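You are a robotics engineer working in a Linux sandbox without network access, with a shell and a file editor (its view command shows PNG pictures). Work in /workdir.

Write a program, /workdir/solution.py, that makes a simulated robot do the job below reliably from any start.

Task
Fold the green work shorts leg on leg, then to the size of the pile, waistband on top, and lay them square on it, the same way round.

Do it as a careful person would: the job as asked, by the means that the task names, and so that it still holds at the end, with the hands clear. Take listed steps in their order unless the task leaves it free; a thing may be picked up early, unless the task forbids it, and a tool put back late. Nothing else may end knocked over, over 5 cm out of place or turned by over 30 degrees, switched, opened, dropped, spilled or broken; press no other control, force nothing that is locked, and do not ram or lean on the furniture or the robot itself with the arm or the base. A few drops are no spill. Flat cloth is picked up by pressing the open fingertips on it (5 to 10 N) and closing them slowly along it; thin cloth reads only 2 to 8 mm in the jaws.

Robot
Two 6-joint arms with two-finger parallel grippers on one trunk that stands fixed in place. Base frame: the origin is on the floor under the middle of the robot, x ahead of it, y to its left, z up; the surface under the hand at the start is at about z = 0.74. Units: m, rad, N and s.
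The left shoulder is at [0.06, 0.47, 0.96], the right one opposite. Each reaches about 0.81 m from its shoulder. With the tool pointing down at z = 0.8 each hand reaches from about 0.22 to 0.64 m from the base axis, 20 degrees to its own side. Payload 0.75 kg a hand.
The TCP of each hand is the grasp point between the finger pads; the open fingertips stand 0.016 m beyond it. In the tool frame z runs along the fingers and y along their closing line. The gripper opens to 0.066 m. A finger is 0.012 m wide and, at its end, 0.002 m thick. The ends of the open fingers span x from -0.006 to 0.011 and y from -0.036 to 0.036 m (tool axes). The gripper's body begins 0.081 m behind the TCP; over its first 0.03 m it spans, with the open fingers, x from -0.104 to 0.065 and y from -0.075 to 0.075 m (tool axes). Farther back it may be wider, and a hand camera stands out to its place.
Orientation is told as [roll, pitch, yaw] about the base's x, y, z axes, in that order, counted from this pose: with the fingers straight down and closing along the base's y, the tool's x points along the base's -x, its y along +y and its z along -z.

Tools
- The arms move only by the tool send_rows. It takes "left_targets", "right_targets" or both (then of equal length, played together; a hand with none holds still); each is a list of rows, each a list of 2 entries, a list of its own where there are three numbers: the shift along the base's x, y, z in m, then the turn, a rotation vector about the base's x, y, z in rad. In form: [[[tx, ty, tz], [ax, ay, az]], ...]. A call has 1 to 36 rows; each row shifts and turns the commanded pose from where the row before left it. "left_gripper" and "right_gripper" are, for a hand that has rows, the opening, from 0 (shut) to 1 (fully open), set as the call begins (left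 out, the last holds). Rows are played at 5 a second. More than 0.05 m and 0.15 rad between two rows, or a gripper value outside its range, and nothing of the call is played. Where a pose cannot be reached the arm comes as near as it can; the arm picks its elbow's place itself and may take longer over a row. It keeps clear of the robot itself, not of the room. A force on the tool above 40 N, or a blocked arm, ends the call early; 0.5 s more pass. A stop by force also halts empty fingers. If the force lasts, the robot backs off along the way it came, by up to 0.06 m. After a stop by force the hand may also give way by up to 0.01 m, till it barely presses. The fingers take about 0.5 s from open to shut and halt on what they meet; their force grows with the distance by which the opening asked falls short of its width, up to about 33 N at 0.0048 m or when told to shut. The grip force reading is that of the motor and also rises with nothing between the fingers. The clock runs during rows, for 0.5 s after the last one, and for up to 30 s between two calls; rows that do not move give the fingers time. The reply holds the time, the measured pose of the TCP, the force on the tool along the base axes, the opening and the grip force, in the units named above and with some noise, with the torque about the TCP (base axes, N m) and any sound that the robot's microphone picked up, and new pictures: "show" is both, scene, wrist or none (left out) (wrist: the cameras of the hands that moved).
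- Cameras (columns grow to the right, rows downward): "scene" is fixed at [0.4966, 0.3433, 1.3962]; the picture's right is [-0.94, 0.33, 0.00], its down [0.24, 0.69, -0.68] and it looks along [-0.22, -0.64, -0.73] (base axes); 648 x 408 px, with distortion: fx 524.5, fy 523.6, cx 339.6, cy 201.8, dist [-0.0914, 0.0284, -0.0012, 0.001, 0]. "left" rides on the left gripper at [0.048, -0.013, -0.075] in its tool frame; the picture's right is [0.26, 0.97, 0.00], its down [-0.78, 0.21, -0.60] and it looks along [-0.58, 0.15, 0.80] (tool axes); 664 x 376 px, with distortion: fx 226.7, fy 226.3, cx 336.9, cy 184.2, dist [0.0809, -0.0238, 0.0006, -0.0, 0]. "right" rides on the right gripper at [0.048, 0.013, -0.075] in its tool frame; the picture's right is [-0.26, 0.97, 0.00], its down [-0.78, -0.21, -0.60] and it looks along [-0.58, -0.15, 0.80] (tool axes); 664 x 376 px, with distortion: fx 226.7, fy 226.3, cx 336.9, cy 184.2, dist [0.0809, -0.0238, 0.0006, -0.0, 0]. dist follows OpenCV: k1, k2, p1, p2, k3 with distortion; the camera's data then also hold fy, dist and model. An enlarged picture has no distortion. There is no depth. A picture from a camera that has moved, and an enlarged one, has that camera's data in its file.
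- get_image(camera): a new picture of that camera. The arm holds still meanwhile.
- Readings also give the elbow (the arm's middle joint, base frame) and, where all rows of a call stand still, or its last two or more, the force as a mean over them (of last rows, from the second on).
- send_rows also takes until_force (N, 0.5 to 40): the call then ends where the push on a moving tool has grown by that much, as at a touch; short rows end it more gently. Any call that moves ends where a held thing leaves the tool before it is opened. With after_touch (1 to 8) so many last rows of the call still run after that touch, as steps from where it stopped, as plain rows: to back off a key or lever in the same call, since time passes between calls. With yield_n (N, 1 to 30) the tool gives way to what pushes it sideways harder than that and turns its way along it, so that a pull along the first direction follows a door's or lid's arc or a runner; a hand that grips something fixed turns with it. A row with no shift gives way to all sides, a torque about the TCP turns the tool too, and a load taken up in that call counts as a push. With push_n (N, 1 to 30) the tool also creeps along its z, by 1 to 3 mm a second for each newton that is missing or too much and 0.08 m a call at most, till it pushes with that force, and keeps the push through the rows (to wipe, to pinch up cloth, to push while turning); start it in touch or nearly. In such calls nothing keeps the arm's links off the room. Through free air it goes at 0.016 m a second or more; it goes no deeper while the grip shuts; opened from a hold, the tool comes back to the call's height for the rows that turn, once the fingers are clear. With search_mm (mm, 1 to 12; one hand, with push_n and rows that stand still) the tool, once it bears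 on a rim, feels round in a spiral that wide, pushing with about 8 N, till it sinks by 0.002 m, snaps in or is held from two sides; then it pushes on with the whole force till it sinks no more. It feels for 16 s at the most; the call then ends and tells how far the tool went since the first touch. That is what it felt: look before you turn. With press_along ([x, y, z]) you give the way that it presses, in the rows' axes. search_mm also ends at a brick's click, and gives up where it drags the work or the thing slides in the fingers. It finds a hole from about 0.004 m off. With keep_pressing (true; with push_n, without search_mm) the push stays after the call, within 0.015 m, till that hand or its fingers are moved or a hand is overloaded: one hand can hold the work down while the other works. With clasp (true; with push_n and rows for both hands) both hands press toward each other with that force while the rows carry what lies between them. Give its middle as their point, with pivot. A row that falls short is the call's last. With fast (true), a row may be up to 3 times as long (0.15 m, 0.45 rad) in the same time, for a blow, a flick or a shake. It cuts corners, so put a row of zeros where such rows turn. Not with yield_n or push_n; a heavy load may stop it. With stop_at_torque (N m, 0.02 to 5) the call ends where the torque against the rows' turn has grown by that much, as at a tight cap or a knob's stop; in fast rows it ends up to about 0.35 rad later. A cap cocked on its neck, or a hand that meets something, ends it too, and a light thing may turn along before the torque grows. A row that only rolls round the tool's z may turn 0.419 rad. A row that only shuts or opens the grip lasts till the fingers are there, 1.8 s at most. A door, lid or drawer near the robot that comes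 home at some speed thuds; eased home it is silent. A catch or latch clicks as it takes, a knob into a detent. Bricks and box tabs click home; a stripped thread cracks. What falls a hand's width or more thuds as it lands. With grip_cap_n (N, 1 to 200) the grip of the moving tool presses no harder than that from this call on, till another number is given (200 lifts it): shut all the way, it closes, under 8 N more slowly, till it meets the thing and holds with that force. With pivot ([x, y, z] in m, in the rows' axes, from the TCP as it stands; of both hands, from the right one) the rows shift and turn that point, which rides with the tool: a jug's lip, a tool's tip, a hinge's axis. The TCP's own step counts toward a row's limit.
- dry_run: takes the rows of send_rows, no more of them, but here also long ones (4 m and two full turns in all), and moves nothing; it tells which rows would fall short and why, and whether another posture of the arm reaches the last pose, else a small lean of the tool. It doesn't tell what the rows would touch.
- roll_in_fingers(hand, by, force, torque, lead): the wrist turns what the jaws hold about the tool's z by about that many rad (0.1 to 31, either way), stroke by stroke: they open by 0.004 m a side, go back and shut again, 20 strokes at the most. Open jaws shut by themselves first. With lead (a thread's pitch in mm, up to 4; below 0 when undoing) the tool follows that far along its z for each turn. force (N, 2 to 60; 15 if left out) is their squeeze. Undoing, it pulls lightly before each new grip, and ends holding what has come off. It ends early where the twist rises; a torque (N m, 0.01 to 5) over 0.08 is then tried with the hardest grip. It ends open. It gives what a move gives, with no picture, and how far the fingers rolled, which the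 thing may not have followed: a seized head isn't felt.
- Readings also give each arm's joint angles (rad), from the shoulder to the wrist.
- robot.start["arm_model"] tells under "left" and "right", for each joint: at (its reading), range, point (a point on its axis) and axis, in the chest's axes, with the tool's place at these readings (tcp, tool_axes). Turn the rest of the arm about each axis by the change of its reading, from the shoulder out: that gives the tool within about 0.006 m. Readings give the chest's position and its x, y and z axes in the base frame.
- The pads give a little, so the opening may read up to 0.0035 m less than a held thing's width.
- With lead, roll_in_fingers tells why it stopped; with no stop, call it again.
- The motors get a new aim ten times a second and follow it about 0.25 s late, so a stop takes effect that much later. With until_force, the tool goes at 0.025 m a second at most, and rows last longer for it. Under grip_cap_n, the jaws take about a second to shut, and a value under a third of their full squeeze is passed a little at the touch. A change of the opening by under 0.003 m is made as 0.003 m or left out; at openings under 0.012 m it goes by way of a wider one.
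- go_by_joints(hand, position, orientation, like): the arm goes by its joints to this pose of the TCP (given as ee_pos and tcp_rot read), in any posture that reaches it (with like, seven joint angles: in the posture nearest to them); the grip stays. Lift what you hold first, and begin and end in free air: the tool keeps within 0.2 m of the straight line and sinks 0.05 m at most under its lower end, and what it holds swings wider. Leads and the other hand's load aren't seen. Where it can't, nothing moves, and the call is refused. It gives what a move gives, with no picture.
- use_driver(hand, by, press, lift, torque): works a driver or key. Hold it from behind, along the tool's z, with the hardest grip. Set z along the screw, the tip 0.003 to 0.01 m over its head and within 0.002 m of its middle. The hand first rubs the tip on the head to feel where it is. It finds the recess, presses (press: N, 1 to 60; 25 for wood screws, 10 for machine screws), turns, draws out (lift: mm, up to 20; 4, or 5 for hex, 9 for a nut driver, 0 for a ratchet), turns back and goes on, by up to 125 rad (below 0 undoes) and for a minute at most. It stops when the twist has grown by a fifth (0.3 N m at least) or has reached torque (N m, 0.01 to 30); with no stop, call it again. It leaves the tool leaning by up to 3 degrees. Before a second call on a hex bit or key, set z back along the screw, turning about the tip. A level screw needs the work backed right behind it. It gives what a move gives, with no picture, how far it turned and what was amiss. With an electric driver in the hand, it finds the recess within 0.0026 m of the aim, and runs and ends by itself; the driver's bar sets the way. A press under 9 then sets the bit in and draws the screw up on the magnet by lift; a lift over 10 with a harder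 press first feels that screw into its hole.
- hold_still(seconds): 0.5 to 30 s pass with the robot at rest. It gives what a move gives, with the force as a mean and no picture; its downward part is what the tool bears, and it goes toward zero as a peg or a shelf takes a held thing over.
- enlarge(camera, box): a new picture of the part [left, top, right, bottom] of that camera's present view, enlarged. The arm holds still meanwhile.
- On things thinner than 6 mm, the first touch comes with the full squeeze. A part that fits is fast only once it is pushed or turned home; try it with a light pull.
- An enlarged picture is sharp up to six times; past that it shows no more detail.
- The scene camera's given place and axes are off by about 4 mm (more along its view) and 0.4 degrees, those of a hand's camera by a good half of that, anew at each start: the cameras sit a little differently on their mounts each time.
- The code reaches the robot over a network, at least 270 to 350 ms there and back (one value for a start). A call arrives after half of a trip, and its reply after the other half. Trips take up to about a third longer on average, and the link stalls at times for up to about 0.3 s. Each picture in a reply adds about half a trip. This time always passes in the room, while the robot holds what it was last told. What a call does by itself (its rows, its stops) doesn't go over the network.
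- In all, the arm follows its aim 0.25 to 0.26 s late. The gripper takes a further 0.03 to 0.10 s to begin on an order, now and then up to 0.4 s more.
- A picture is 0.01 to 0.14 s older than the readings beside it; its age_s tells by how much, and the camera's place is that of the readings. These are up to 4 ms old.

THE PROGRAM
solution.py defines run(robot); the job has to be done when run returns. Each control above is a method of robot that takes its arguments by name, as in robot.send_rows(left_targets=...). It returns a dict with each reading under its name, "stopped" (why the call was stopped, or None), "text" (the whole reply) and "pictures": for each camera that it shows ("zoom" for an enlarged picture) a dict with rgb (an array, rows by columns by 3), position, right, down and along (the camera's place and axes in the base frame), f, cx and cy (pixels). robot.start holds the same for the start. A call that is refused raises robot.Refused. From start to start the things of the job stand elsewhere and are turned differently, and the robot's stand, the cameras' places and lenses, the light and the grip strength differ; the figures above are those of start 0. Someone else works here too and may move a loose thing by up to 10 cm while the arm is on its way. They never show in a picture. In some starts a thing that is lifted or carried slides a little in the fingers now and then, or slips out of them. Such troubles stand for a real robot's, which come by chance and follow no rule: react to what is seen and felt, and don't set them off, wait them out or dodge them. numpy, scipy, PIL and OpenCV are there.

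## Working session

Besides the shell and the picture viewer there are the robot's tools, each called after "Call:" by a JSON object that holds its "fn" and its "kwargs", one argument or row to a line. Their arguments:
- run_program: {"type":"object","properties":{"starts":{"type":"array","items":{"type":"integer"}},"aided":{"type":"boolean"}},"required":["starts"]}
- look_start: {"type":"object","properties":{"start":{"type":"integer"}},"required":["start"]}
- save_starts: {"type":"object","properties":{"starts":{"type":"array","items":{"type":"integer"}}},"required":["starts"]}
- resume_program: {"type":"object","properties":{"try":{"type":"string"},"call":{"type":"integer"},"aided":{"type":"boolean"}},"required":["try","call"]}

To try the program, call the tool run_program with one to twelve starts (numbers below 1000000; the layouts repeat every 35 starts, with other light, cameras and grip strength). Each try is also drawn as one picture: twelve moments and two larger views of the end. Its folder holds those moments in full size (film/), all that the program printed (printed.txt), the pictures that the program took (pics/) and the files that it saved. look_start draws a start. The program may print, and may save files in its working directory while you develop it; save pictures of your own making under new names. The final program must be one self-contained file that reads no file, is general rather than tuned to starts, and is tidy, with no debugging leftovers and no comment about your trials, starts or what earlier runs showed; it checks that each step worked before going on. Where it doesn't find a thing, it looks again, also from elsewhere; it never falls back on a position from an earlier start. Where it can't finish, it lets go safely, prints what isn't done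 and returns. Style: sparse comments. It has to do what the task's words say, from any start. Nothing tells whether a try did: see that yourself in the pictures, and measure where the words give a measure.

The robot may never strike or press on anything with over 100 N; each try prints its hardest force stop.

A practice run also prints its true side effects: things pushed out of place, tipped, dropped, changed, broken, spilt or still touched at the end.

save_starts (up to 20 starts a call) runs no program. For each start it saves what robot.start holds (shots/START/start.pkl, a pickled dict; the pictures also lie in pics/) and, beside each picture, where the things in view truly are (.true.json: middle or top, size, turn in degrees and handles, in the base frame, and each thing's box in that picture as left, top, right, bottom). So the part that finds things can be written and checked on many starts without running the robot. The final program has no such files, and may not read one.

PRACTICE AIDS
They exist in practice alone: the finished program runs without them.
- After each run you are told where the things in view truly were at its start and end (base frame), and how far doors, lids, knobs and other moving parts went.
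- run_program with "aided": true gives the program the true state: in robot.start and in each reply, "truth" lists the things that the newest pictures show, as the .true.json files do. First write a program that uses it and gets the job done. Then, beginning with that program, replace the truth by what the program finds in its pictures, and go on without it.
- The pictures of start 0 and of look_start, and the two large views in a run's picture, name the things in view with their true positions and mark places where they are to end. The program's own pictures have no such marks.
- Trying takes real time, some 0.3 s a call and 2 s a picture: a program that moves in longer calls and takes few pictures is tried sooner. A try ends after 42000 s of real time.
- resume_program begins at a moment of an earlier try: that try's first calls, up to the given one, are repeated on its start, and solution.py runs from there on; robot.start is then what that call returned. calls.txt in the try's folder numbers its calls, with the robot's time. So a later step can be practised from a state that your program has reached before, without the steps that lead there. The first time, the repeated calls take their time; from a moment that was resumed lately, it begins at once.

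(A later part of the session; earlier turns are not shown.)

View /workdir/dev/o.png

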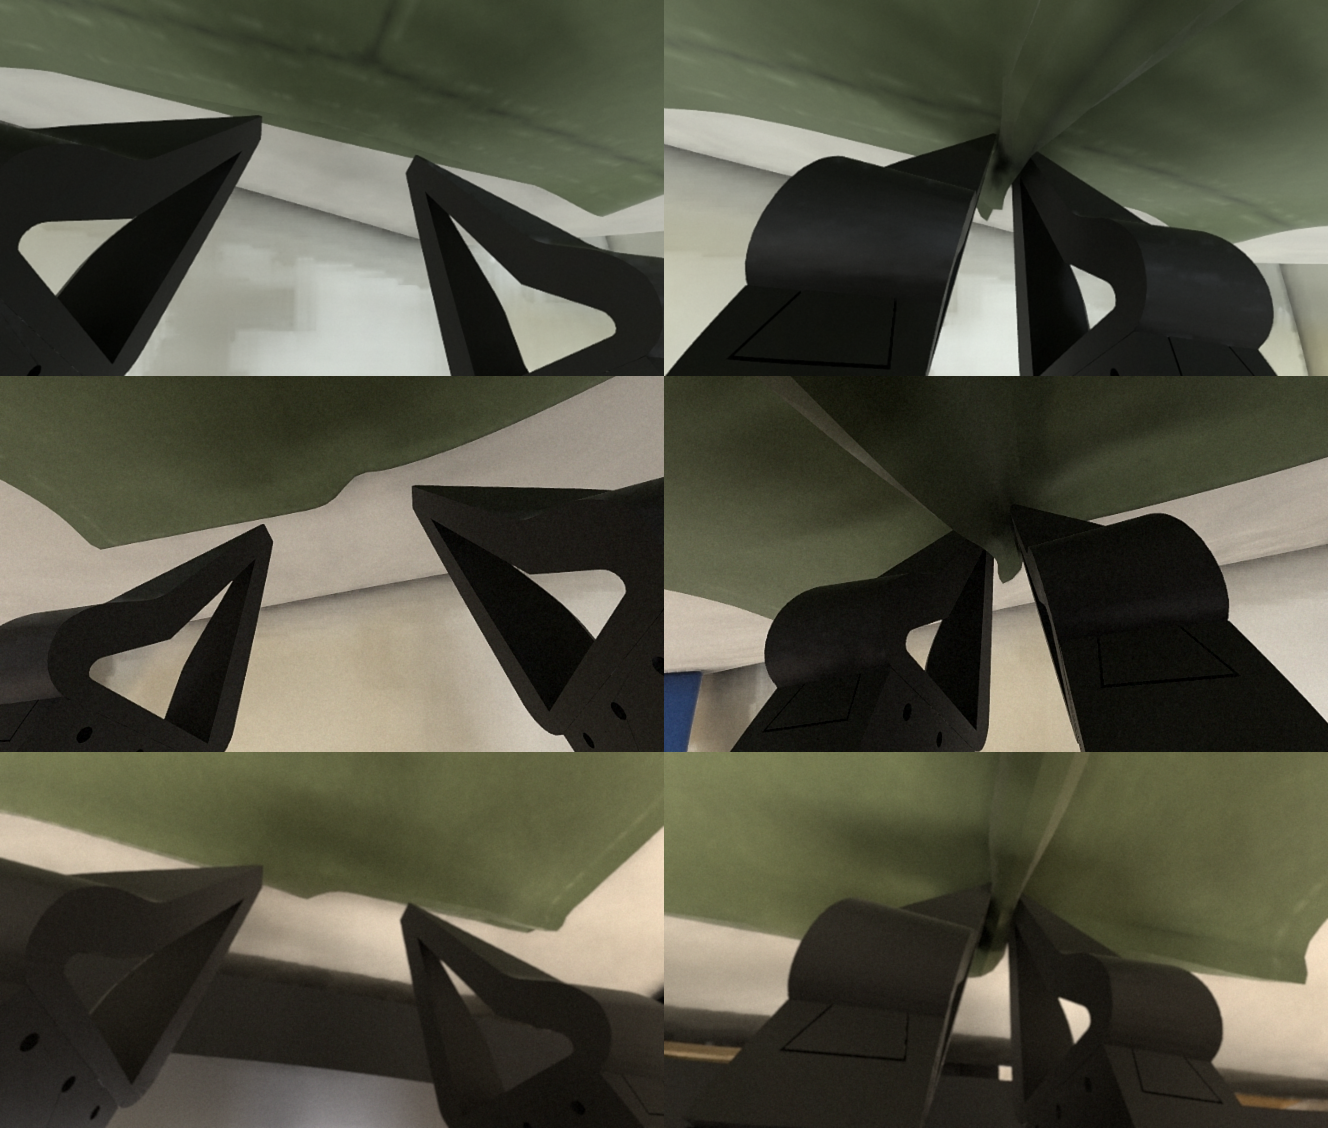

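```bash
cd /workdir; ls; ls dev; wc -l dev/*.py; cat dev/core.py
```

```text
dev
pics
runs
shots
solution.py
start0
build.py
cal.py
core.py
dbg.py
e1.py
e2.py
e3.py
e4.py
e5.py
e6.py
e7.py
e8.py
fake.py
ik.py
lib0.py
lib1.py
mont.py
o.png
o2.png
queue
rig.py
rv.py
sheet.py
sheet0.png
sheet1.png
sheet2.png
sheet2.py
tr.py
vis.py
z.py
    3 dev/build.py
   32 dev/cal.py
  295 dev/core.py
   35 dev/dbg.py
   28 dev/e1.py
   40 dev/e2.py
   33 dev/e3.py
   64 dev/e4.py
  121 dev/e5.py
   17 dev/e6.py
  125 dev/e7.py
   82 dev/e8.py
   29 dev/fake.py
   24 dev/ik.py
  113 dev/lib0.py
  152 dev/lib1.py
    8 dev/mont.py
  102 dev/rig.py
   13 dev/rv.py
   19 dev/sheet.py
    8 dev/sheet2.py
   14 dev/tr.py
   90 dev/vis.py
   22 dev/z.py
 1469 total
import numpy as np
import cv2
from scipy.spatial import cKDTree
from scipy.spatial.transform import Rotation as Rot

HANDS = ('left', 'right')
SHOULDER = {'left': np.array([0.06, 0.47, 0.96]), 'right': np.array([0.06, -0.47, 0.96])}
UPPER, FORE, HAND, CRANK = 0.3059, 0.300, 0.1997, 0.1974
DOWN = np.diag([-1.0, 1.0, -1.0])
TIP = np.array([0.0025, 0, 0.016])
HULL = np.array([(x, y, z) for x, w, z in [(0.065, 0.035, -0.081), (0.035, 0.075, -0.081), (-0.035, 0.075, -0.081),
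                                           (-0.104, 0.03, -0.081), (0.02, 0.055, -0.04), (0.04, 0.05, -0.15)] for y in (w, -w)])
TURNS = np.stack(np.meshgrid(*[np.linspace(-1, 1, 15)] * 2, [0.0]), -1).reshape(-1, 3)
ZT = 0.742
Z = np.array([0, 0, 1.0])
D = np.radians


# ---------------------------------------------------------------- geometry

def u(a):
    return np.array([np.cos(a), np.sin(a)])


def at(xy, z):
    return np.array([xy[0], xy[1], z])


def rot2(a):
    return np.array([[np.cos(a), -np.sin(a)], [np.sin(a), np.cos(a)]])


def turn(v):
    return Rot.from_rotvec(v).as_matrix()


def between(A, B):
    return Rot.from_matrix(B @ A.T).as_rotvec()


def heading(v):
    return np.arctan2(v[1], v[0])


def wrap(a):
    return (a + np.pi) % (2 * np.pi) - np.pi


def ori(yaw=0.0, pitch=0.0, roll=0.0):
    """Tool axes; pitch leans the fingers toward the heading, roll to its left."""
    return Rot.from_euler('ZXY', [yaw, roll, -pitch]).as_matrix() @ DOWN


def posture(hand, tip, R):
    """Wrist distance, azimuth and the slopes of upper arm and forearm."""
    w = tip - R @ TIP - HAND * R[..., 2] - SHOULDER[hand]
    r = np.hypot(w[..., 0], w[..., 1])
    d = np.hypot(r, w[..., 2])
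    upper = np.arctan2(r, w[..., 2]) - np.arccos(np.minimum(1.0, (UPPER**2 + d * d - FORE**2) / (2 * UPPER * d)))
    fore = np.arctan2(r - UPPER * np.sin(upper), w[..., 2] - UPPER * np.cos(upper))
    return d, np.arctan2(w[..., 1], w[..., 0]), upper, fore


def strain(hand, tip, R, sink=0.0):
    """How far a pose exceeds the arm's range or meets the table or the robot's plate."""
    d, az, upper, fore = posture(hand, tip - sink * Z, R)
    ca, sa, cb, sb = np.cos(az), np.sin(az), np.cos(fore), np.sin(fore)
    B = np.moveaxis(np.array([[sb * ca, sb * sa, cb], [-sa, ca, 0 * ca], [cb * ca, cb * sa, -sb]]), (0, 1), (-2, -1)) @ R
    q5 = np.arctan2(B[..., 1, 2], B[..., 2, 2])
    q6 = np.arccos(np.clip(B[..., 0, 2], -1, 1))
    ax = B[..., 1, :] * np.cos(q5)[..., None] - B[..., 2, :] * np.sin(q5)[..., None]
    q7 = np.arctan2(-ax[..., 0], ax[..., 1])
    hull = tip + (HULL - TIP) @ np.swapaxes(R, -1, -2)
    return np.maximum([d - 0.588, 0.1 * (upper - CRANK - 1.17), 0.1 * (abs(q5) - 1.3), 0.1 * (0.45 - q6), 0.1 * (q6 - 2.1),
                       0.1 * (abs(q7) - 2.8), ZT + 0.015 - hull[..., 2].min(-1),
                       np.minimum(0.183 - hull[..., 0], 0.845 - hull[..., 2]).max(-1)], 0)


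def hinges(hand, tip, R, point):
    """Turn and shift at a point of the hand per unit of each joint's and the base's error."""
    _, az, upper, fore = posture(hand, tip, R)
    side = at(u(az + np.pi / 2), 0)
    along = at(np.sin(fore) * u(az), np.cos(fore))
    bend = np.cross(along, R[:, 2])
    A = np.array([Z, side, side, along, bend / np.linalg.norm(bend), R[:, 2]])
    S = SHOULDER[hand]
    P = np.array([S, S, S + UPPER * at(np.sin(upper) * u(az), np.cos(upper))] + [tip - R @ TIP] * 3)
    return np.block([[A.T, np.zeros((3, 3))], [np.cross(A, point - P).T, np.eye(3)]])


def tool(reading, hand):
    R = Rot.from_euler('xyz', reading[hand + '_tcp_rot']).as_matrix() @ DOWN
    return reading[hand + '_ee_pos'] + R @ TIP, R


# ---------------------------------------------------------------- pictures

class View:
    """A picture with its camera; `place` applies the calibration."""

    def __init__(self, camera, reading):
        pic = reading['pictures'][camera]
        self.camera, self.rgb = camera, pic['rgb']
        self.K = np.array([[pic['f'], 0, pic['cx']], [0, pic.get('fy', pic['f']), pic['cy']], [0, 0, 1]])
        self.dist = np.array(pic.get('dist', np.zeros(5)), float)
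        self.o = self.o0 = np.array(pic['position'], float)
        self.A = self.A0 = np.array([pic['right'], pic['down'], pic['along']], float).T
        self.J = np.zeros((6, len(SPREAD)))
        if camera == 'scene':
            self.J[:, 30:] = np.eye(6)
        else:
            k = 15 * HANDS.index(camera)
            self.J[:, k:k + 9] = hinges(camera, *tool(reading, camera), self.o0)
            self.J[:, k + 9:k + 15] = np.kron(np.eye(2), self.A0)

    def place(self, errors):
        e = self.J @ errors
        self.o, self.A = self.o0 + e[3:], turn(e[:3]) @ self.A0
        return self

    def local(self, px):
        n = cv2.undistortPoints(np.asarray(px, float).reshape(-1, 1, 2), self.K, self.dist).reshape(-1, 2)
        return np.c_[n, np.ones(len(n))]

    def hit(self, local, z):
        d = local @ self.A.T
        return self.o[:2] + d[:, :2] * ((z - self.o[2]) / np.minimum(d[:, 2], -1e-3))[:, None]

    def project(self, P):
        c = (np.asarray(P, float) - self.o) @ self.A
        depth = np.maximum(c[..., 2], 0.01)
        x, y = c[..., 0] / depth, c[..., 1] / depth
        k1, k2, p1, p2, _ = self.dist
        r2 = x * x + y * y
        s = 1 + k1 * r2 + k2 * r2 * r2
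        px = np.stack([x * s + 2 * p1 * x * y + p2 * (r2 + 2 * x * x), y * s + p1 * (r2 + 2 * y * y) + 2 * p2 * x * y], -1)
        px = px * self.K.diagonal()[:2] + self.K[:2, 2]
        px[(c[..., 2] < 0.01) | (r2 > 3.2)] = -99
        return px

    def inside(self, px, margin=0):
        h, w = self.rgb.shape[:2]
        return (px[..., 0] >= margin) & (px[..., 1] >= margin) & (px[..., 0] < w - 1 - margin) & (px[..., 1] < h - 1 - margin)

    def sample(self, image, px):
        h, w = image.shape[:2]
        return image[np.clip(np.rint(px[..., 1]).astype(int), 0, h - 1), np.clip(np.rint(px[..., 0]).astype(int), 0, w - 1)]

    def white(self):
        """The colour cast, from the brightest part of the table."""
        P = np.stack(np.meshgrid(np.arange(0.22, 0.78, 0.006), np.arange(-0.72, 0.5, 0.006), [ZT]), -1).reshape(-1, 3)
        px = self.project(P)
        c = self.sample(cv2.blur(self.rgb, (3, 3)), px[self.inside(px)]).astype(float)
        c = c[c.max(1) < 253] if (c.max(1) < 253).mean() > 0.5 else c
        w = np.log(np.median(c[c.min(1) >= np.percentile(c.min(1), 92)], 0) + 2)
        return w - w[1]

    def segment(self, white):
        L = np.log(cv2.GaussianBlur(self.rgb.astype('f4'), (0, 0), 1.0) + 2) - white.astype('f4')
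        self.light, g, y = L[..., 1], L[..., 1] - L[..., 0], L[..., 1] - L[..., 2]
        self.green = clean((g > 0.035) & (y > 0.13) & (g + 0.6 * y > 0.15) & (g < 0.3) & (self.light > 3.2))
        self.rim = self.outline(self.green)
        return self

    def outline(self, mask, count=200):
        """Rays through the mask's edge against a lighter ground, and one pixel farther out."""
        pts, normals = [np.zeros((0, 2))], [np.zeros((0, 2))]
        k = np.arange(-5, 5.1, 0.5)
        for c in cv2.findContours(mask, cv2.RETR_LIST, cv2.CHAIN_APPROX_NONE)[0]:
            c = c[:, 0].astype(float)
            if len(c) < 50:
                continue
            t = np.roll(c, -3, 0) - np.roll(c, 3, 0)
            n = np.c_[-t[:, 1], t[:, 0]] / np.maximum(np.linalg.norm(t, axis=1), 1e-6)[:, None]
            q = (c[:, None] + k[None, :, None] * n[:, None]).astype('f4')
            across = cv2.remap(self.light, q[..., 0], q[..., 1], cv2.INTER_LINEAR, borderMode=cv2.BORDER_REPLICATE)
            ok = self.inside(c, 6) & (across[:, -3:].mean(1) > across[:, :3].mean(1) + 0.2)
            slope = np.maximum(np.diff(np.exp(across), axis=1), 0)**2 + 1e-9
            pts.append((c + ((slope * (k[1:] - 0.25)).sum(1) / slope.sum(1))[:, None] * n)[ok])
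            normals.append(n[ok])
        pts, normals = np.vstack(pts), np.vstack(normals)
        step = max(3, len(pts) // count)
        if len(pts) < 30:
            return np.zeros((0, 3)), np.zeros((0, 3))
        return self.local(pts[::step]), self.local((pts + normals)[::step])

    def edges(self, rim, z):
        """Edge points on the level z, their outward normals and the size of a pixel there."""
        g = self.hit(rim[0], z)
        n = self.hit(rim[1], z) - g
        size = np.linalg.norm(n, axis=1) + 1e-9
        return g, n / size[:, None], size


def clean(mask, k=5):
    disc = cv2.getStructuringElement(cv2.MORPH_ELLIPSE, (k, k))
    return cv2.morphologyEx(cv2.morphologyEx(mask.astype('u1'), cv2.MORPH_OPEN, disc), cv2.MORPH_CLOSE, np.ones((3, 3), 'u1'))


class Shape:
    def __init__(self, polygon):
        self.polygon = np.asarray(polygon, float)
        sign = np.sign(cv2.contourArea(self.polygon.astype('f4'), True))
        P, N = [], []
        for a, b in zip(self.polygon, np.roll(self.polygon, -1, 0)):
            length = np.linalg.norm(b - a)
            k = int(length / 0.002) + 1
            P.append(a + (b - a) * ((np.arange(k) + 0.5) / k)[:, None])
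            N.append(np.tile(sign * np.array([b[1] - a[1], a[0] - b[0]]) / length, (k, 1)))
        self.P, self.N = np.vstack(P), np.vstack(N)
        self.tree = cKDTree(np.c_[self.P, 0.02 * self.N])

    def match(self, pose, g, n):
        """Nearest like-facing outline points: their distance, the offset along their normals, the normals."""
        R = rot2(pose[2])
        p = (g - pose[:2]) @ R
        gap, i = self.tree.query(np.c_[p, 0.02 * n @ R])
        return gap, ((p - self.P[i]) * self.N[i]).sum(1), self.N[i] @ R.T


def loc(pose, s, l=0.0):
    return pose[:2] + rot2(pose[2]) @ [s, l]


# Half of the shorts' outline, from the hem line toward the waist and from the centre seam outward.
HALF = np.array([(0.188, 0), (0.185, 0.006), (0.175, 0.0125), (0.16, 0.017), (-0.002, 0.034), (-0.003, 0.321), (0.16, 0.306),
                 (0.175, 0.302), (0.19, 0.29), (0.21, 0.289), (0.26, 0.28), (0.3, 0.2695), (0.34, 0.255), (0.38, 0.237),
                 (0.41, 0.221), (0.44, 0.204), (0.48, 0.204), (0.48, 0)])
FLAT = Shape(np.vstack([HALF, HALF[-2:0:-1] * [1, -1]]))

# Likely errors: per arm six joints, the base and the camera's mount; then the scene camera.
MOUNT = [0.004] * 3 + [0.002] * 3
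SPREAD = np.array(([0.005, 0.006, 0.008, 0.048, 0.025, 0.05] + [0.004] * 3 + MOUNT) * 2 + [0.007] * 3 + [0.004] * 3)


def calibrate(looks, poses, errors, scales=(0.03, 0.02, 0.012, 0.008, 0.005, 0.003, 0.002, 0.002, 0.002)):
    """Fits the arms' and cameras' errors and the flat shorts' pose at each look to all their outlines."""
    m, poses = len(SPREAD), np.array(poses, float)
    size = m + poses.size
    for scale in scales:
        H, b = np.zeros((size, size)), np.zeros(size)
        H[:m, :m], b[:m] = np.diag(SPREAD**-2), -errors / SPREAD**2
        H[m:, m:] = np.eye(poses.size) * 100
        for i, views in enumerate(looks):
            own = slice(m + 3 * i, m + 3 * i + 3)
            for view in views:
                g, n, pixel = view.place(errors).edges(view.rim, ZT - 0.001)
                gap, r, N = FLAT.match(poses[i], g, n)
                sigma = np.hypot(0.7 * pixel, 0.001)
                w = (gap < 0.02 + 3 * scale) * (pixel < 0.01) / (5 * sigma)**2 / (1 + (r / np.maximum(scale, sigma))**2)
                ray = np.c_[g - view.o[:2], np.full(len(g), ZT - view.o[2])]
                lift = np.c_[N, -(N * ray[:, :2]).sum(1) / ray[:, 2]]
                arm = g - poses[i, :2]
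                G = np.zeros((len(g), size))
                G[:, :m] = np.c_[np.cross(ray, lift), lift] @ view.J
                G[:, own] = np.c_[-N, N[:, 0] * arm[:, 1] - N[:, 1] * arm[:, 0]]
                H += G.T @ (w[:, None] * G)
                b -= G.T @ (w * r)
            if i:
                G = np.zeros((3, size))
                G[:, own], G[:, own.start - 3:own.start] = np.eye(3), -np.eye(3)
                r = poses[i] - poses[i - 1]
                w = np.array([1, 1, 0.1]) / 0.0005**2 / (1 + (np.linalg.norm(r * [1, 1, 0.3]) / (0.5 * scale))**4)
                H += G.T @ (w[:, None] * G)
                b -= G.T @ (w * r)
        step = np.linalg.solve(H, b)
        errors, poses = errors + step[:m], poses + step[m:].reshape(-1, 3)
    return errors, poses


def locate(shape, views, z, guess, span=(0.15, 0.15, 0.3), part='rim'):
    """The pose of a flat shape that suits the views' edges best, and the share of the edges that lie on it."""
    g, n, pixel = (np.concatenate(x) for x in zip(*[v.edges(getattr(v, part), z) for v in views]))
    keep = (pixel < 0.008) & (np.linalg.norm(g - guess[:2], axis=1) < 0.6 + span[0])
    g, n, pixel = g[keep], n[keep], pixel[keep]
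    if len(g) < 20:
        return np.array(guess, float), 0.0
    best = []
    few = slice(None, None, max(1, len(g) // 120))
    for da in np.arange(-span[2], span[2] + 0.01, 0.1):
        R = rot2(guess[2] + da)
        i, j = np.nonzero(n[few] @ R @ shape.N[::3].T > 0.93)
        votes = g[few][i] - shape.P[::3][j] @ R.T - guess[:2]
        bins = [np.arange(-s - 0.03, s + 0.031, 0.01) for s in span[:2]]
        count = cv2.GaussianBlur(np.histogram2d(*votes.T, bins)[0], (0, 0), 1.0)
        a, b = np.unravel_index(count.argmax(), count.shape)
        best.append((count[a, b], bins[0][a] + 0.005, bins[1][b] + 0.005, da))
    pose = guess + np.array(max(best)[1:])
    for scale in (0.02, 0.012, 0.008, 0.005, 0.004, 0.003):
        gap, r, N = shape.match(pose, g, n)
        w = (gap < 0.02 + 3 * scale) / (1 + (r / scale)**2) / np.hypot(pixel, 0.002)**2
        arm = g - pose[:2]
        G = np.c_[N, N[:, 1] * arm[:, 0] - N[:, 0] * arm[:, 1]]
        pose = pose + np.linalg.solve(G.T @ (w[:, None] * G) + 1e3 * np.eye(3), G.T @ (w * r))
    return pose, np.mean((gap < 0.025) & (abs(r) < 0.008))
```

```bash
cd /workdir; cat dev/rig.py dev/dbg.py dev/build.py dev/rv.py
```

```text
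# ---------------------------------------------------------------- motion

class Rig:
    """The two arms, driven in calibrated coordinates. A pose is (fingertips' middle, tool axes)."""

    def __init__(self, robot):
        self.robot, self.now = robot, robot.start
        self.errors = np.zeros(len(SPREAD))
        self.aim = {h: tool(self.now, h) for h in HANDS}
        self.whites = {c: View(c, self.now).white() for c in self.now['pictures']}

    def shifted(self, hand, tip, R, sign):
        """From a pose as read to the true one (sign 1), or back (sign -1)."""
        k = 15 * HANDS.index(hand)
        p, C = tip, R
        for _ in range(1 if sign > 0 else 3):
            e = sign * hinges(hand, p, C, p) @ self.errors[k:k + 9]
            p, C = tip + e[3:], turn(e[:3]) @ R
        return p, C

    def pose(self, hand):
        return self.shifted(hand, *tool(self.now, hand), 1)

    def goal(self, hand):
        return self.shifted(hand, *self.aim[hand], 1)

    def width(self, hand):
        return self.now[hand + '_width']

    def strain(self, hand, tip, R, sink=0.0):
        return strain(hand, *self.shifted(hand, tip, R, -1), sink).sum()

    def lean(self, hand, tip, R, sink=0.0, cost=(1, 1, 1)):
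        """The pose with the least lean from R that the arm can take."""
        p, C = self.shifted(hand, tip, R, -1)
        best = np.zeros(3)
        if strain(hand, p, C, sink).any():
            for span in (1.0, 0.25, 0.06, 0.015):
                v = best + span * TURNS
                best = v[np.argmin(((v * cost)**2).sum(1) + 300 * strain(hand, p, C @ turn(v), sink).sum(0))]
        return tip, R @ turn(best)

    def views(self):
        return [View(c, self.now).place(self.errors).segment(self.whites[c]) for c in self.now['pictures']]

    def send(self, **call):
        self.now = self.robot.send_rows(**call)
        return not (self.now['stopped'] or 'out of reach' in self.now['text'])

    def move(self, paths, step=0.048, grip=None, hold=0, show='none', **options):
        """Plays each hand's list of poses, in step with each other. False if the call ended early."""
        paths = {h: [self.aim[h]] + [self.shifted(h, *q, -1) for q in (p if isinstance(p, list) else [p])] for h, p in paths.items()}
        legs = max(map(len, paths.values()))
        paths = {h: p + p[-1:] * (legs - len(p)) for h, p in paths.items()}
        spins = {h: np.array([between(a[1], b[1]) for a, b in zip(p, p[1:])]) for h, p in paths.items()}
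        length = np.zeros(legs - 1)
        for h, p in paths.items():
            spin = np.linalg.norm(spins[h], axis=1)
            length = np.maximum(length, (np.linalg.norm(np.diff([q[0] for q in p], axis=0), axis=1) + 0.02 * spin) / step)
            length = np.maximum(length, spin / 0.145)
        marks = np.r_[0, np.cumsum(length + 1e-6)]
        count = int(np.ceil(marks[-1]))
        place = np.interp(np.linspace(0, marks[-1], count + 1), marks, np.arange(legs))
        leg = np.minimum(place.astype(int), legs - 2)
        rows = {}
        for h, p in paths.items():
            Rs = [turn(spins[h][i] * k) @ p[i][1] for i, k in zip(leg, place - leg)]
            tcps = [p[i][0] + k * (p[i + 1][0] - p[i][0]) - R @ TIP for i, k, R in zip(leg, place - leg, Rs)]
            rows[h] = [[(tcps[i + 1] - tcps[i]).tolist(), between(Rs[i], Rs[i + 1]).tolist()] for i in range(count)]
            rows[h] += [[[0, 0, 0], [0, 0, 0]]] * hold
        for i in range(0, count + hold, 36):
            call = {h + '_targets': r[i:i + 36] for h, r in rows.items()}
            if grip is not None:
                call.update({h + '_gripper': grip[h] if isinstance(grip, dict) else grip for h in rows})
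            if not self.send(show=show if i + 36 >= count + hold else 'none', **call, **options):
                self.settle(paths)
                return False
        self.aim.update({h: p[-1] for h, p in paths.items()})
        if 'push_n' in options:
            for h in paths:
                self.aim[h] = at(self.aim[h][0], tool(self.now, h)[0][2] - 0.008), self.aim[h][1]
        return True

    def settle(self, hands):
        """Counts the next move from where the hands are, so that it makes up for their lag."""
        self.aim.update({h: tool(self.now, h) for h in hands})

    def stay(self, hands, **options):
        return self.move({h: self.goal(h) for h in hands}, **options)

    def rise(self, hands, dz, **options):
        return self.move({h: self.lean(h, self.goal(h)[0] + dz * Z, self.goal(h)[1]) for h in hands}, **options)

    def hover(self, spots, opening, **options):
        return self.move({h: [self.lean(h, p + 0.07 * Z, R), (p + 0.025 * Z, R)] for h, (p, R) in spots.items()}, grip=opening, **options)

    def press(self, spots, force, **options):
        self.settle(spots)
        return self.move({h: (p + 0.004 * Z, R) for h, (p, R) in spots.items()}, step=0.015, hold=3, push_n=force,
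                         press_along=[0, 0, -1], **options)


import time, pickle, sys
np.set_printoptions(precision=4, suppress=True, linewidth=220)
_print = print
def print(*a):
    _print(*a, file=open('out.txt', 'a'))
def angs(R):
    a = np.degrees(Rot.from_matrix(R @ DOWN).as_euler('ZXY'))
    return np.array([a[0], -a[2], a[1]]).round(1)
LOG = []; T0 = time.time()
_send, _move = Rig.send, Rig.move
def send(s, **c):
    ok = _send(s, **c); LOG.append(dict(s.now, errors=s.errors.copy())); return ok
def move(s, paths, **k):
    want = {h: (p[-1] if isinstance(p, list) else p) for h, p in paths.items()}
    ok = _move(s, paths, **k); L = s.now
    f = sys._getframe(1); tag = f.f_code.co_name + '<' + f.f_back.f_code.co_name
    extra = [l for l in L['text'].split('\n') if l and not l.startswith(('left_', 'right_', 't:', 'chest', 'left joints allow', 'right joints allow', 'pictures'))]
    print(f"[{len(LOG)} {tag}] t={L['t']} wall={time.time()-T0:.0f} {L['stopped'] or ''} {extra or ''}")
    for h in paths:
        p, R = s.pose(h)
        print('   ', h[0], p.round(3), angs(R), 'err', (1000*(p - want[h][0])).round(0), np.degrees(between(want[h][1], R) @ R).round(1), 'F', L[h + '_ft_force'], 'Tx', round(L[h + '_wrist_torque'] @ R[:, 0], 2), 'w', L[h + '_width'])
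    t = truth(s)
    if t and L['pictures']: print('    T', np.array(t['own_corners']).round(3).tolist(), 'neck', t['neck'], 'top', t['top_z'], 'open', t['lies_open'])
    return ok
Rig.send, Rig.move = send, move
def truth(s, name='green'):
    for t in s.now.get('truth') or []:
        if t['name'].startswith(name) and (name == 'green' or t['centre'][2] > 0.757): return t
def save():
    pickle.dump(LOG, open('log.pkl', 'wb'))
def variant(robot, table):
    p = robot.start['pictures']['scene']['position']
    return min(table, key=lambda k: np.linalg.norm(np.array(CAMS[k]) - p))
import sys, pickle, glob, os
cams={int(os.path.basename(d)):[round(float(x),4) for x in pickle.load(open(d+'/start.pkl','rb'))['pictures']['scene']['position']] for d in glob.glob('shots/*')}
open('solution.py','w').write(''.join(open(f).read()+'\n' for f in sys.argv[1:])+'\nCAMS = '+repr(cams)+'\n')
import sys,pickle
exec(open('dev/core.py').read())
def rect(v,z,x0,x1,y0,y1,res=0.001):
    X,Y=np.meshgrid(np.arange(x1,x0,-res),np.arange(y1,y0,-res),indexing='ij')
    px=v.project(np.stack([X,Y,np.full_like(X,z)],-1)).astype('f4')
    return cv2.remap(v.rgb,px[...,0],px[...,1],cv2.INTER_LINEAR)
def vw(L,i,c): return View(c,L[i]).place(L[i]['errors'])
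def sheet(ims,cols,out='dev/o.png'):
    h=max(i.shape[0] for i in ims); w=max(i.shape[1] for i in ims)
    ims=[cv2.copyMakeBorder(i,0,h-i.shape[0],0,w-i.shape[1],0) for i in ims]
    while len(ims)%cols: ims.append(ims[0]*0)
    cv2.imwrite(out,np.vstack([np.hstack(ims[i:i+cols]) for i in range(0,len(ims),cols)])[...,::-1])
def load(r): return pickle.load(open(f'runs/{r}/log.pkl','rb'))
```

```bash
cd /workdir; cat dev/e8.py
```

```text
import os
ERR = np.array([0.0013, -0.0018, 0.001, 0.0239, 0.0119, -0.0041, -0.0005, 0.0033, 0.0028, 0.0004, 0.0007, 0.0003, 0.0008, -0.0002, -0.0009, -0.002, -0.003, 0.002, 0.0399, 0.0396, -0.0369, 0.0007, -0.0038, 0.0041, -0.0016, -0.001, -0.0007, -0.001, 0.0012, -0.0004, 0.0022, 0.0017, -0.0005, -0.0002, 0.0005, -0.0011])

def pinch(rig, spots, force, opening=1.0):
    rig.hover(spots, opening, show='wrist')
    rig.press(spots, force)
    rig.stay(spots, grip=0, show='wrist')
    return min(rig.width(h) for h in spots) > 0.001

def ulay(rig):
    rig.move({'right': rig.lean('right', np.array([0.55, -0.3, 1.0]), ori(D(110), 0))})
    spot = rig.lean('left', np.array([0.355, 0.25, ZT + 0.003]), ori(D(-3)))
    if not pinch(rig, {'left': spot}, 7): return
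    P = lambda pts: {'left': [rig.lean('left', np.array([0.36, y, ZT + z]), ori(0)) for y, z in pts], 'right': rig.goal('right')}
    rig.move(P([(0.24, 0.08), (0.15, 0.22), (0.05, 0.35)]), show='both')
    rig.move(P([(0.05, 0.45), (0.1, 0.5), (0.19, 0.5)]), show='both')
    rig.move(P([(0.17, 0.46), (0.12, 0.42), (0.04, 0.35), (-0.04, 0.26)]), show='both')
    rig.move(P([(0.0, 0.23), (0.08, 0.17)]), show='both')
    rig.move(P([(0.14, 0.1), (0.2, 0.02)]), show='both')
    rig.stay(['left'], grip=0.9)
    p, R = rig.goal('left')
    rig.move({'left': [(p + 0.1 * Z, R), rig.lean('left', np.array([0.3, 0.3, 1.0]), ori(D(-45), D(-20)))], 'right': rig.goal('right')}, show='both')

def tuck(rig, pile, hang):
    y = -0.003
    rig.move({'left': [rig.lean('left', np.array([0.3, 0.2, 0.95]), ori(D(-110))), rig.lean('left', np.array([0.29, 0.05, 0.85]), ori(D(-179)))],
              'right': rig.lean('right', np.array([0.5, -0.08, 0.86]), ori(0, 0.3))})
    spots = {'left': rig.lean('left', np.array([0.288, y, ZT + 0.002]), ori(D(-180)), 0.02, (20, 1, 1)), 'right': rig.lean('right', np.array([0.503, y, ZT + 0.002]), ori(0), 0.02, (20, 1, 1))}
    if not pinch(rig, spots, 7): return
    L0, R0 = (rig.pose(h)[0][:2] for h in HANDS)
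    span, g0, g1 = np.linalg.norm(R0 - L0) + 0.002, heading(R0 - L0), D(-40)
    M0, M1 = (L0 + R0) / 2, np.array([0.3, -0.06]) + span / 2 * u(g1)
    def pair(M, g, z, keep=0.0):
        return {h: rig.lean(h, at(M + k * span * u(g), z), ori(g) @ turn(keep * Rot.from_matrix(ori(g0 + f).T @ spots[h][1]).as_rotvec() + [0, 0, 0]) if not f else ori(g + f), 0.01)
                for h, k, f in zip(HANDS, (-0.5, 0.5), (-np.pi, 0))}
    P = lambda seq: {h: [q[h] for q in seq] for h in HANDS}
    Mh = M1 + 0.2 * u(g1 + np.pi / 2)
    up = [pair(M0 + (Mh - M0) * k**1.5, g0 + (g1 - g0) * k**1.5, ZT + 0.235 * min(1, 1.25 * k), 1 - k) for k in np.linspace(0, 1, 9)[1:]]
    rig.move(P(up[:3]), show='scene')
    rig.move(P(up[3:]), show='both')
    down = [pair(Mh + (M1 - Mh) * k, g1, ZT + 0.02 + 0.195 * (1 - k**1.2)) for k in np.linspace(0, 1, 9)[1:]]
    rig.move(P(down), show='both')
    rig.stay(['left'], grip=0.8)
    p, R = rig.goal('left')
    rig.move({'left': [(p + 0.1 * Z, R), rig.lean('left', np.array([0.3, 0.0, 0.98]), ori(D(-140))), rig.lean('left', np.array([0.36, 0.03, 1.0]), ori(D(-80), D(-15)))], 'right': rig.goal('right')}, grip={'left': 1, 'right': 0}, show='both')
    diag, Lt = D(49), 0.24
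    a0, a1 = g1 + np.pi / 2, pile[2]
    H0, H1 = rig.goal('right')[0][:2], loc(pile, -0.119, -0.097)
    if hang:
        path = [rig.lean('right', at(H0 + 0.15 * k * u(a0 + diag), ZT + 0.02 + 0.38 * k), ori(g1)) for k in (0.25, 0.5, 0.75, 1)]
        rig.move({'right': path, 'left': rig.goal('left')}, show='both')
        F = H1 + 0.33 * u(a1 + diag)
        rig.move({'right': rig.lean('right', at(F, 0.772 + 0.37), ori(a1 - np.pi / 2)), 'left': rig.goal('left')}, show='both')
        path = [rig.lean('right', at(F + (H1 - F) * k, 0.79 + 0.33 * (1 - k**1.1)), ori(a1 - np.pi / 2)) for k in np.linspace(0, 1, 9)[1:]]
        rig.move({'right': path[:4], 'left': rig.goal('left')}, show='both')
        rig.move({'right': path[4:], 'left': rig.goal('left')}, show='both')
    else:
        A0, A1 = H0 + Lt * u(a0 + diag), H1 + Lt * u(a1 + diag)
        d = np.linalg.norm(A1 - A0); T0, T1 = -d * u(a0 + diag), -d * u(a1 + diag)
        path = []
        for k in np.linspace(0, 1, 17)[1:]:
            A = (2*k**3 - 3*k*k + 1) * A0 + (k**3 - 2*k*k + k) * T0 + (3*k*k - 2*k**3) * A1 + (k**3 - k*k) * T1
            T = (6*k*k - 6*k) * (A0 - A1) + (3*k*k - 4*k + 1) * T0 + (3*k*k - 2*k) * T1
            path.append(rig.lean('right', at(A + Lt * T / np.linalg.norm(T), np.interp(k, [0, 0.06, 0.6, 1], [0.79, 0.825, 0.825, 0.795])), ori(heading(-T) - diag - np.pi / 2)))
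        for i in range(0, 16, 4):
            rig.move({'right': path[i:i + 4], 'left': rig.goal('left')}, show='both', step=0.035)
    rig.stay(['right'], grip=0.8)
    p, R = rig.goal('right')
    rig.move({'right': [(p + 0.1 * Z, R), rig.lean('right', np.array([0.33, -0.48, 1.03]), ori(0, -0.4))], 'left': rig.goal('left')}, grip=1, show='both')

def run(robot):
    try:
        q = open('/workdir/dev/queue').read().split(); v = q[0]; open('/workdir/dev/queue', 'w').write(' '.join(q[1:]))
    except Exception as e:
        print('no queue', e); v = 'drag'
    print(v, os.getcwd(), time.time())
    rig = Rig(robot); rig.errors = ERR
    try:
        if v == 'ulay': ulay(rig)
        else: tuck(rig, np.array([0.356, -0.491, D(8)]), v == 'hang')
    finally:
        save()
```

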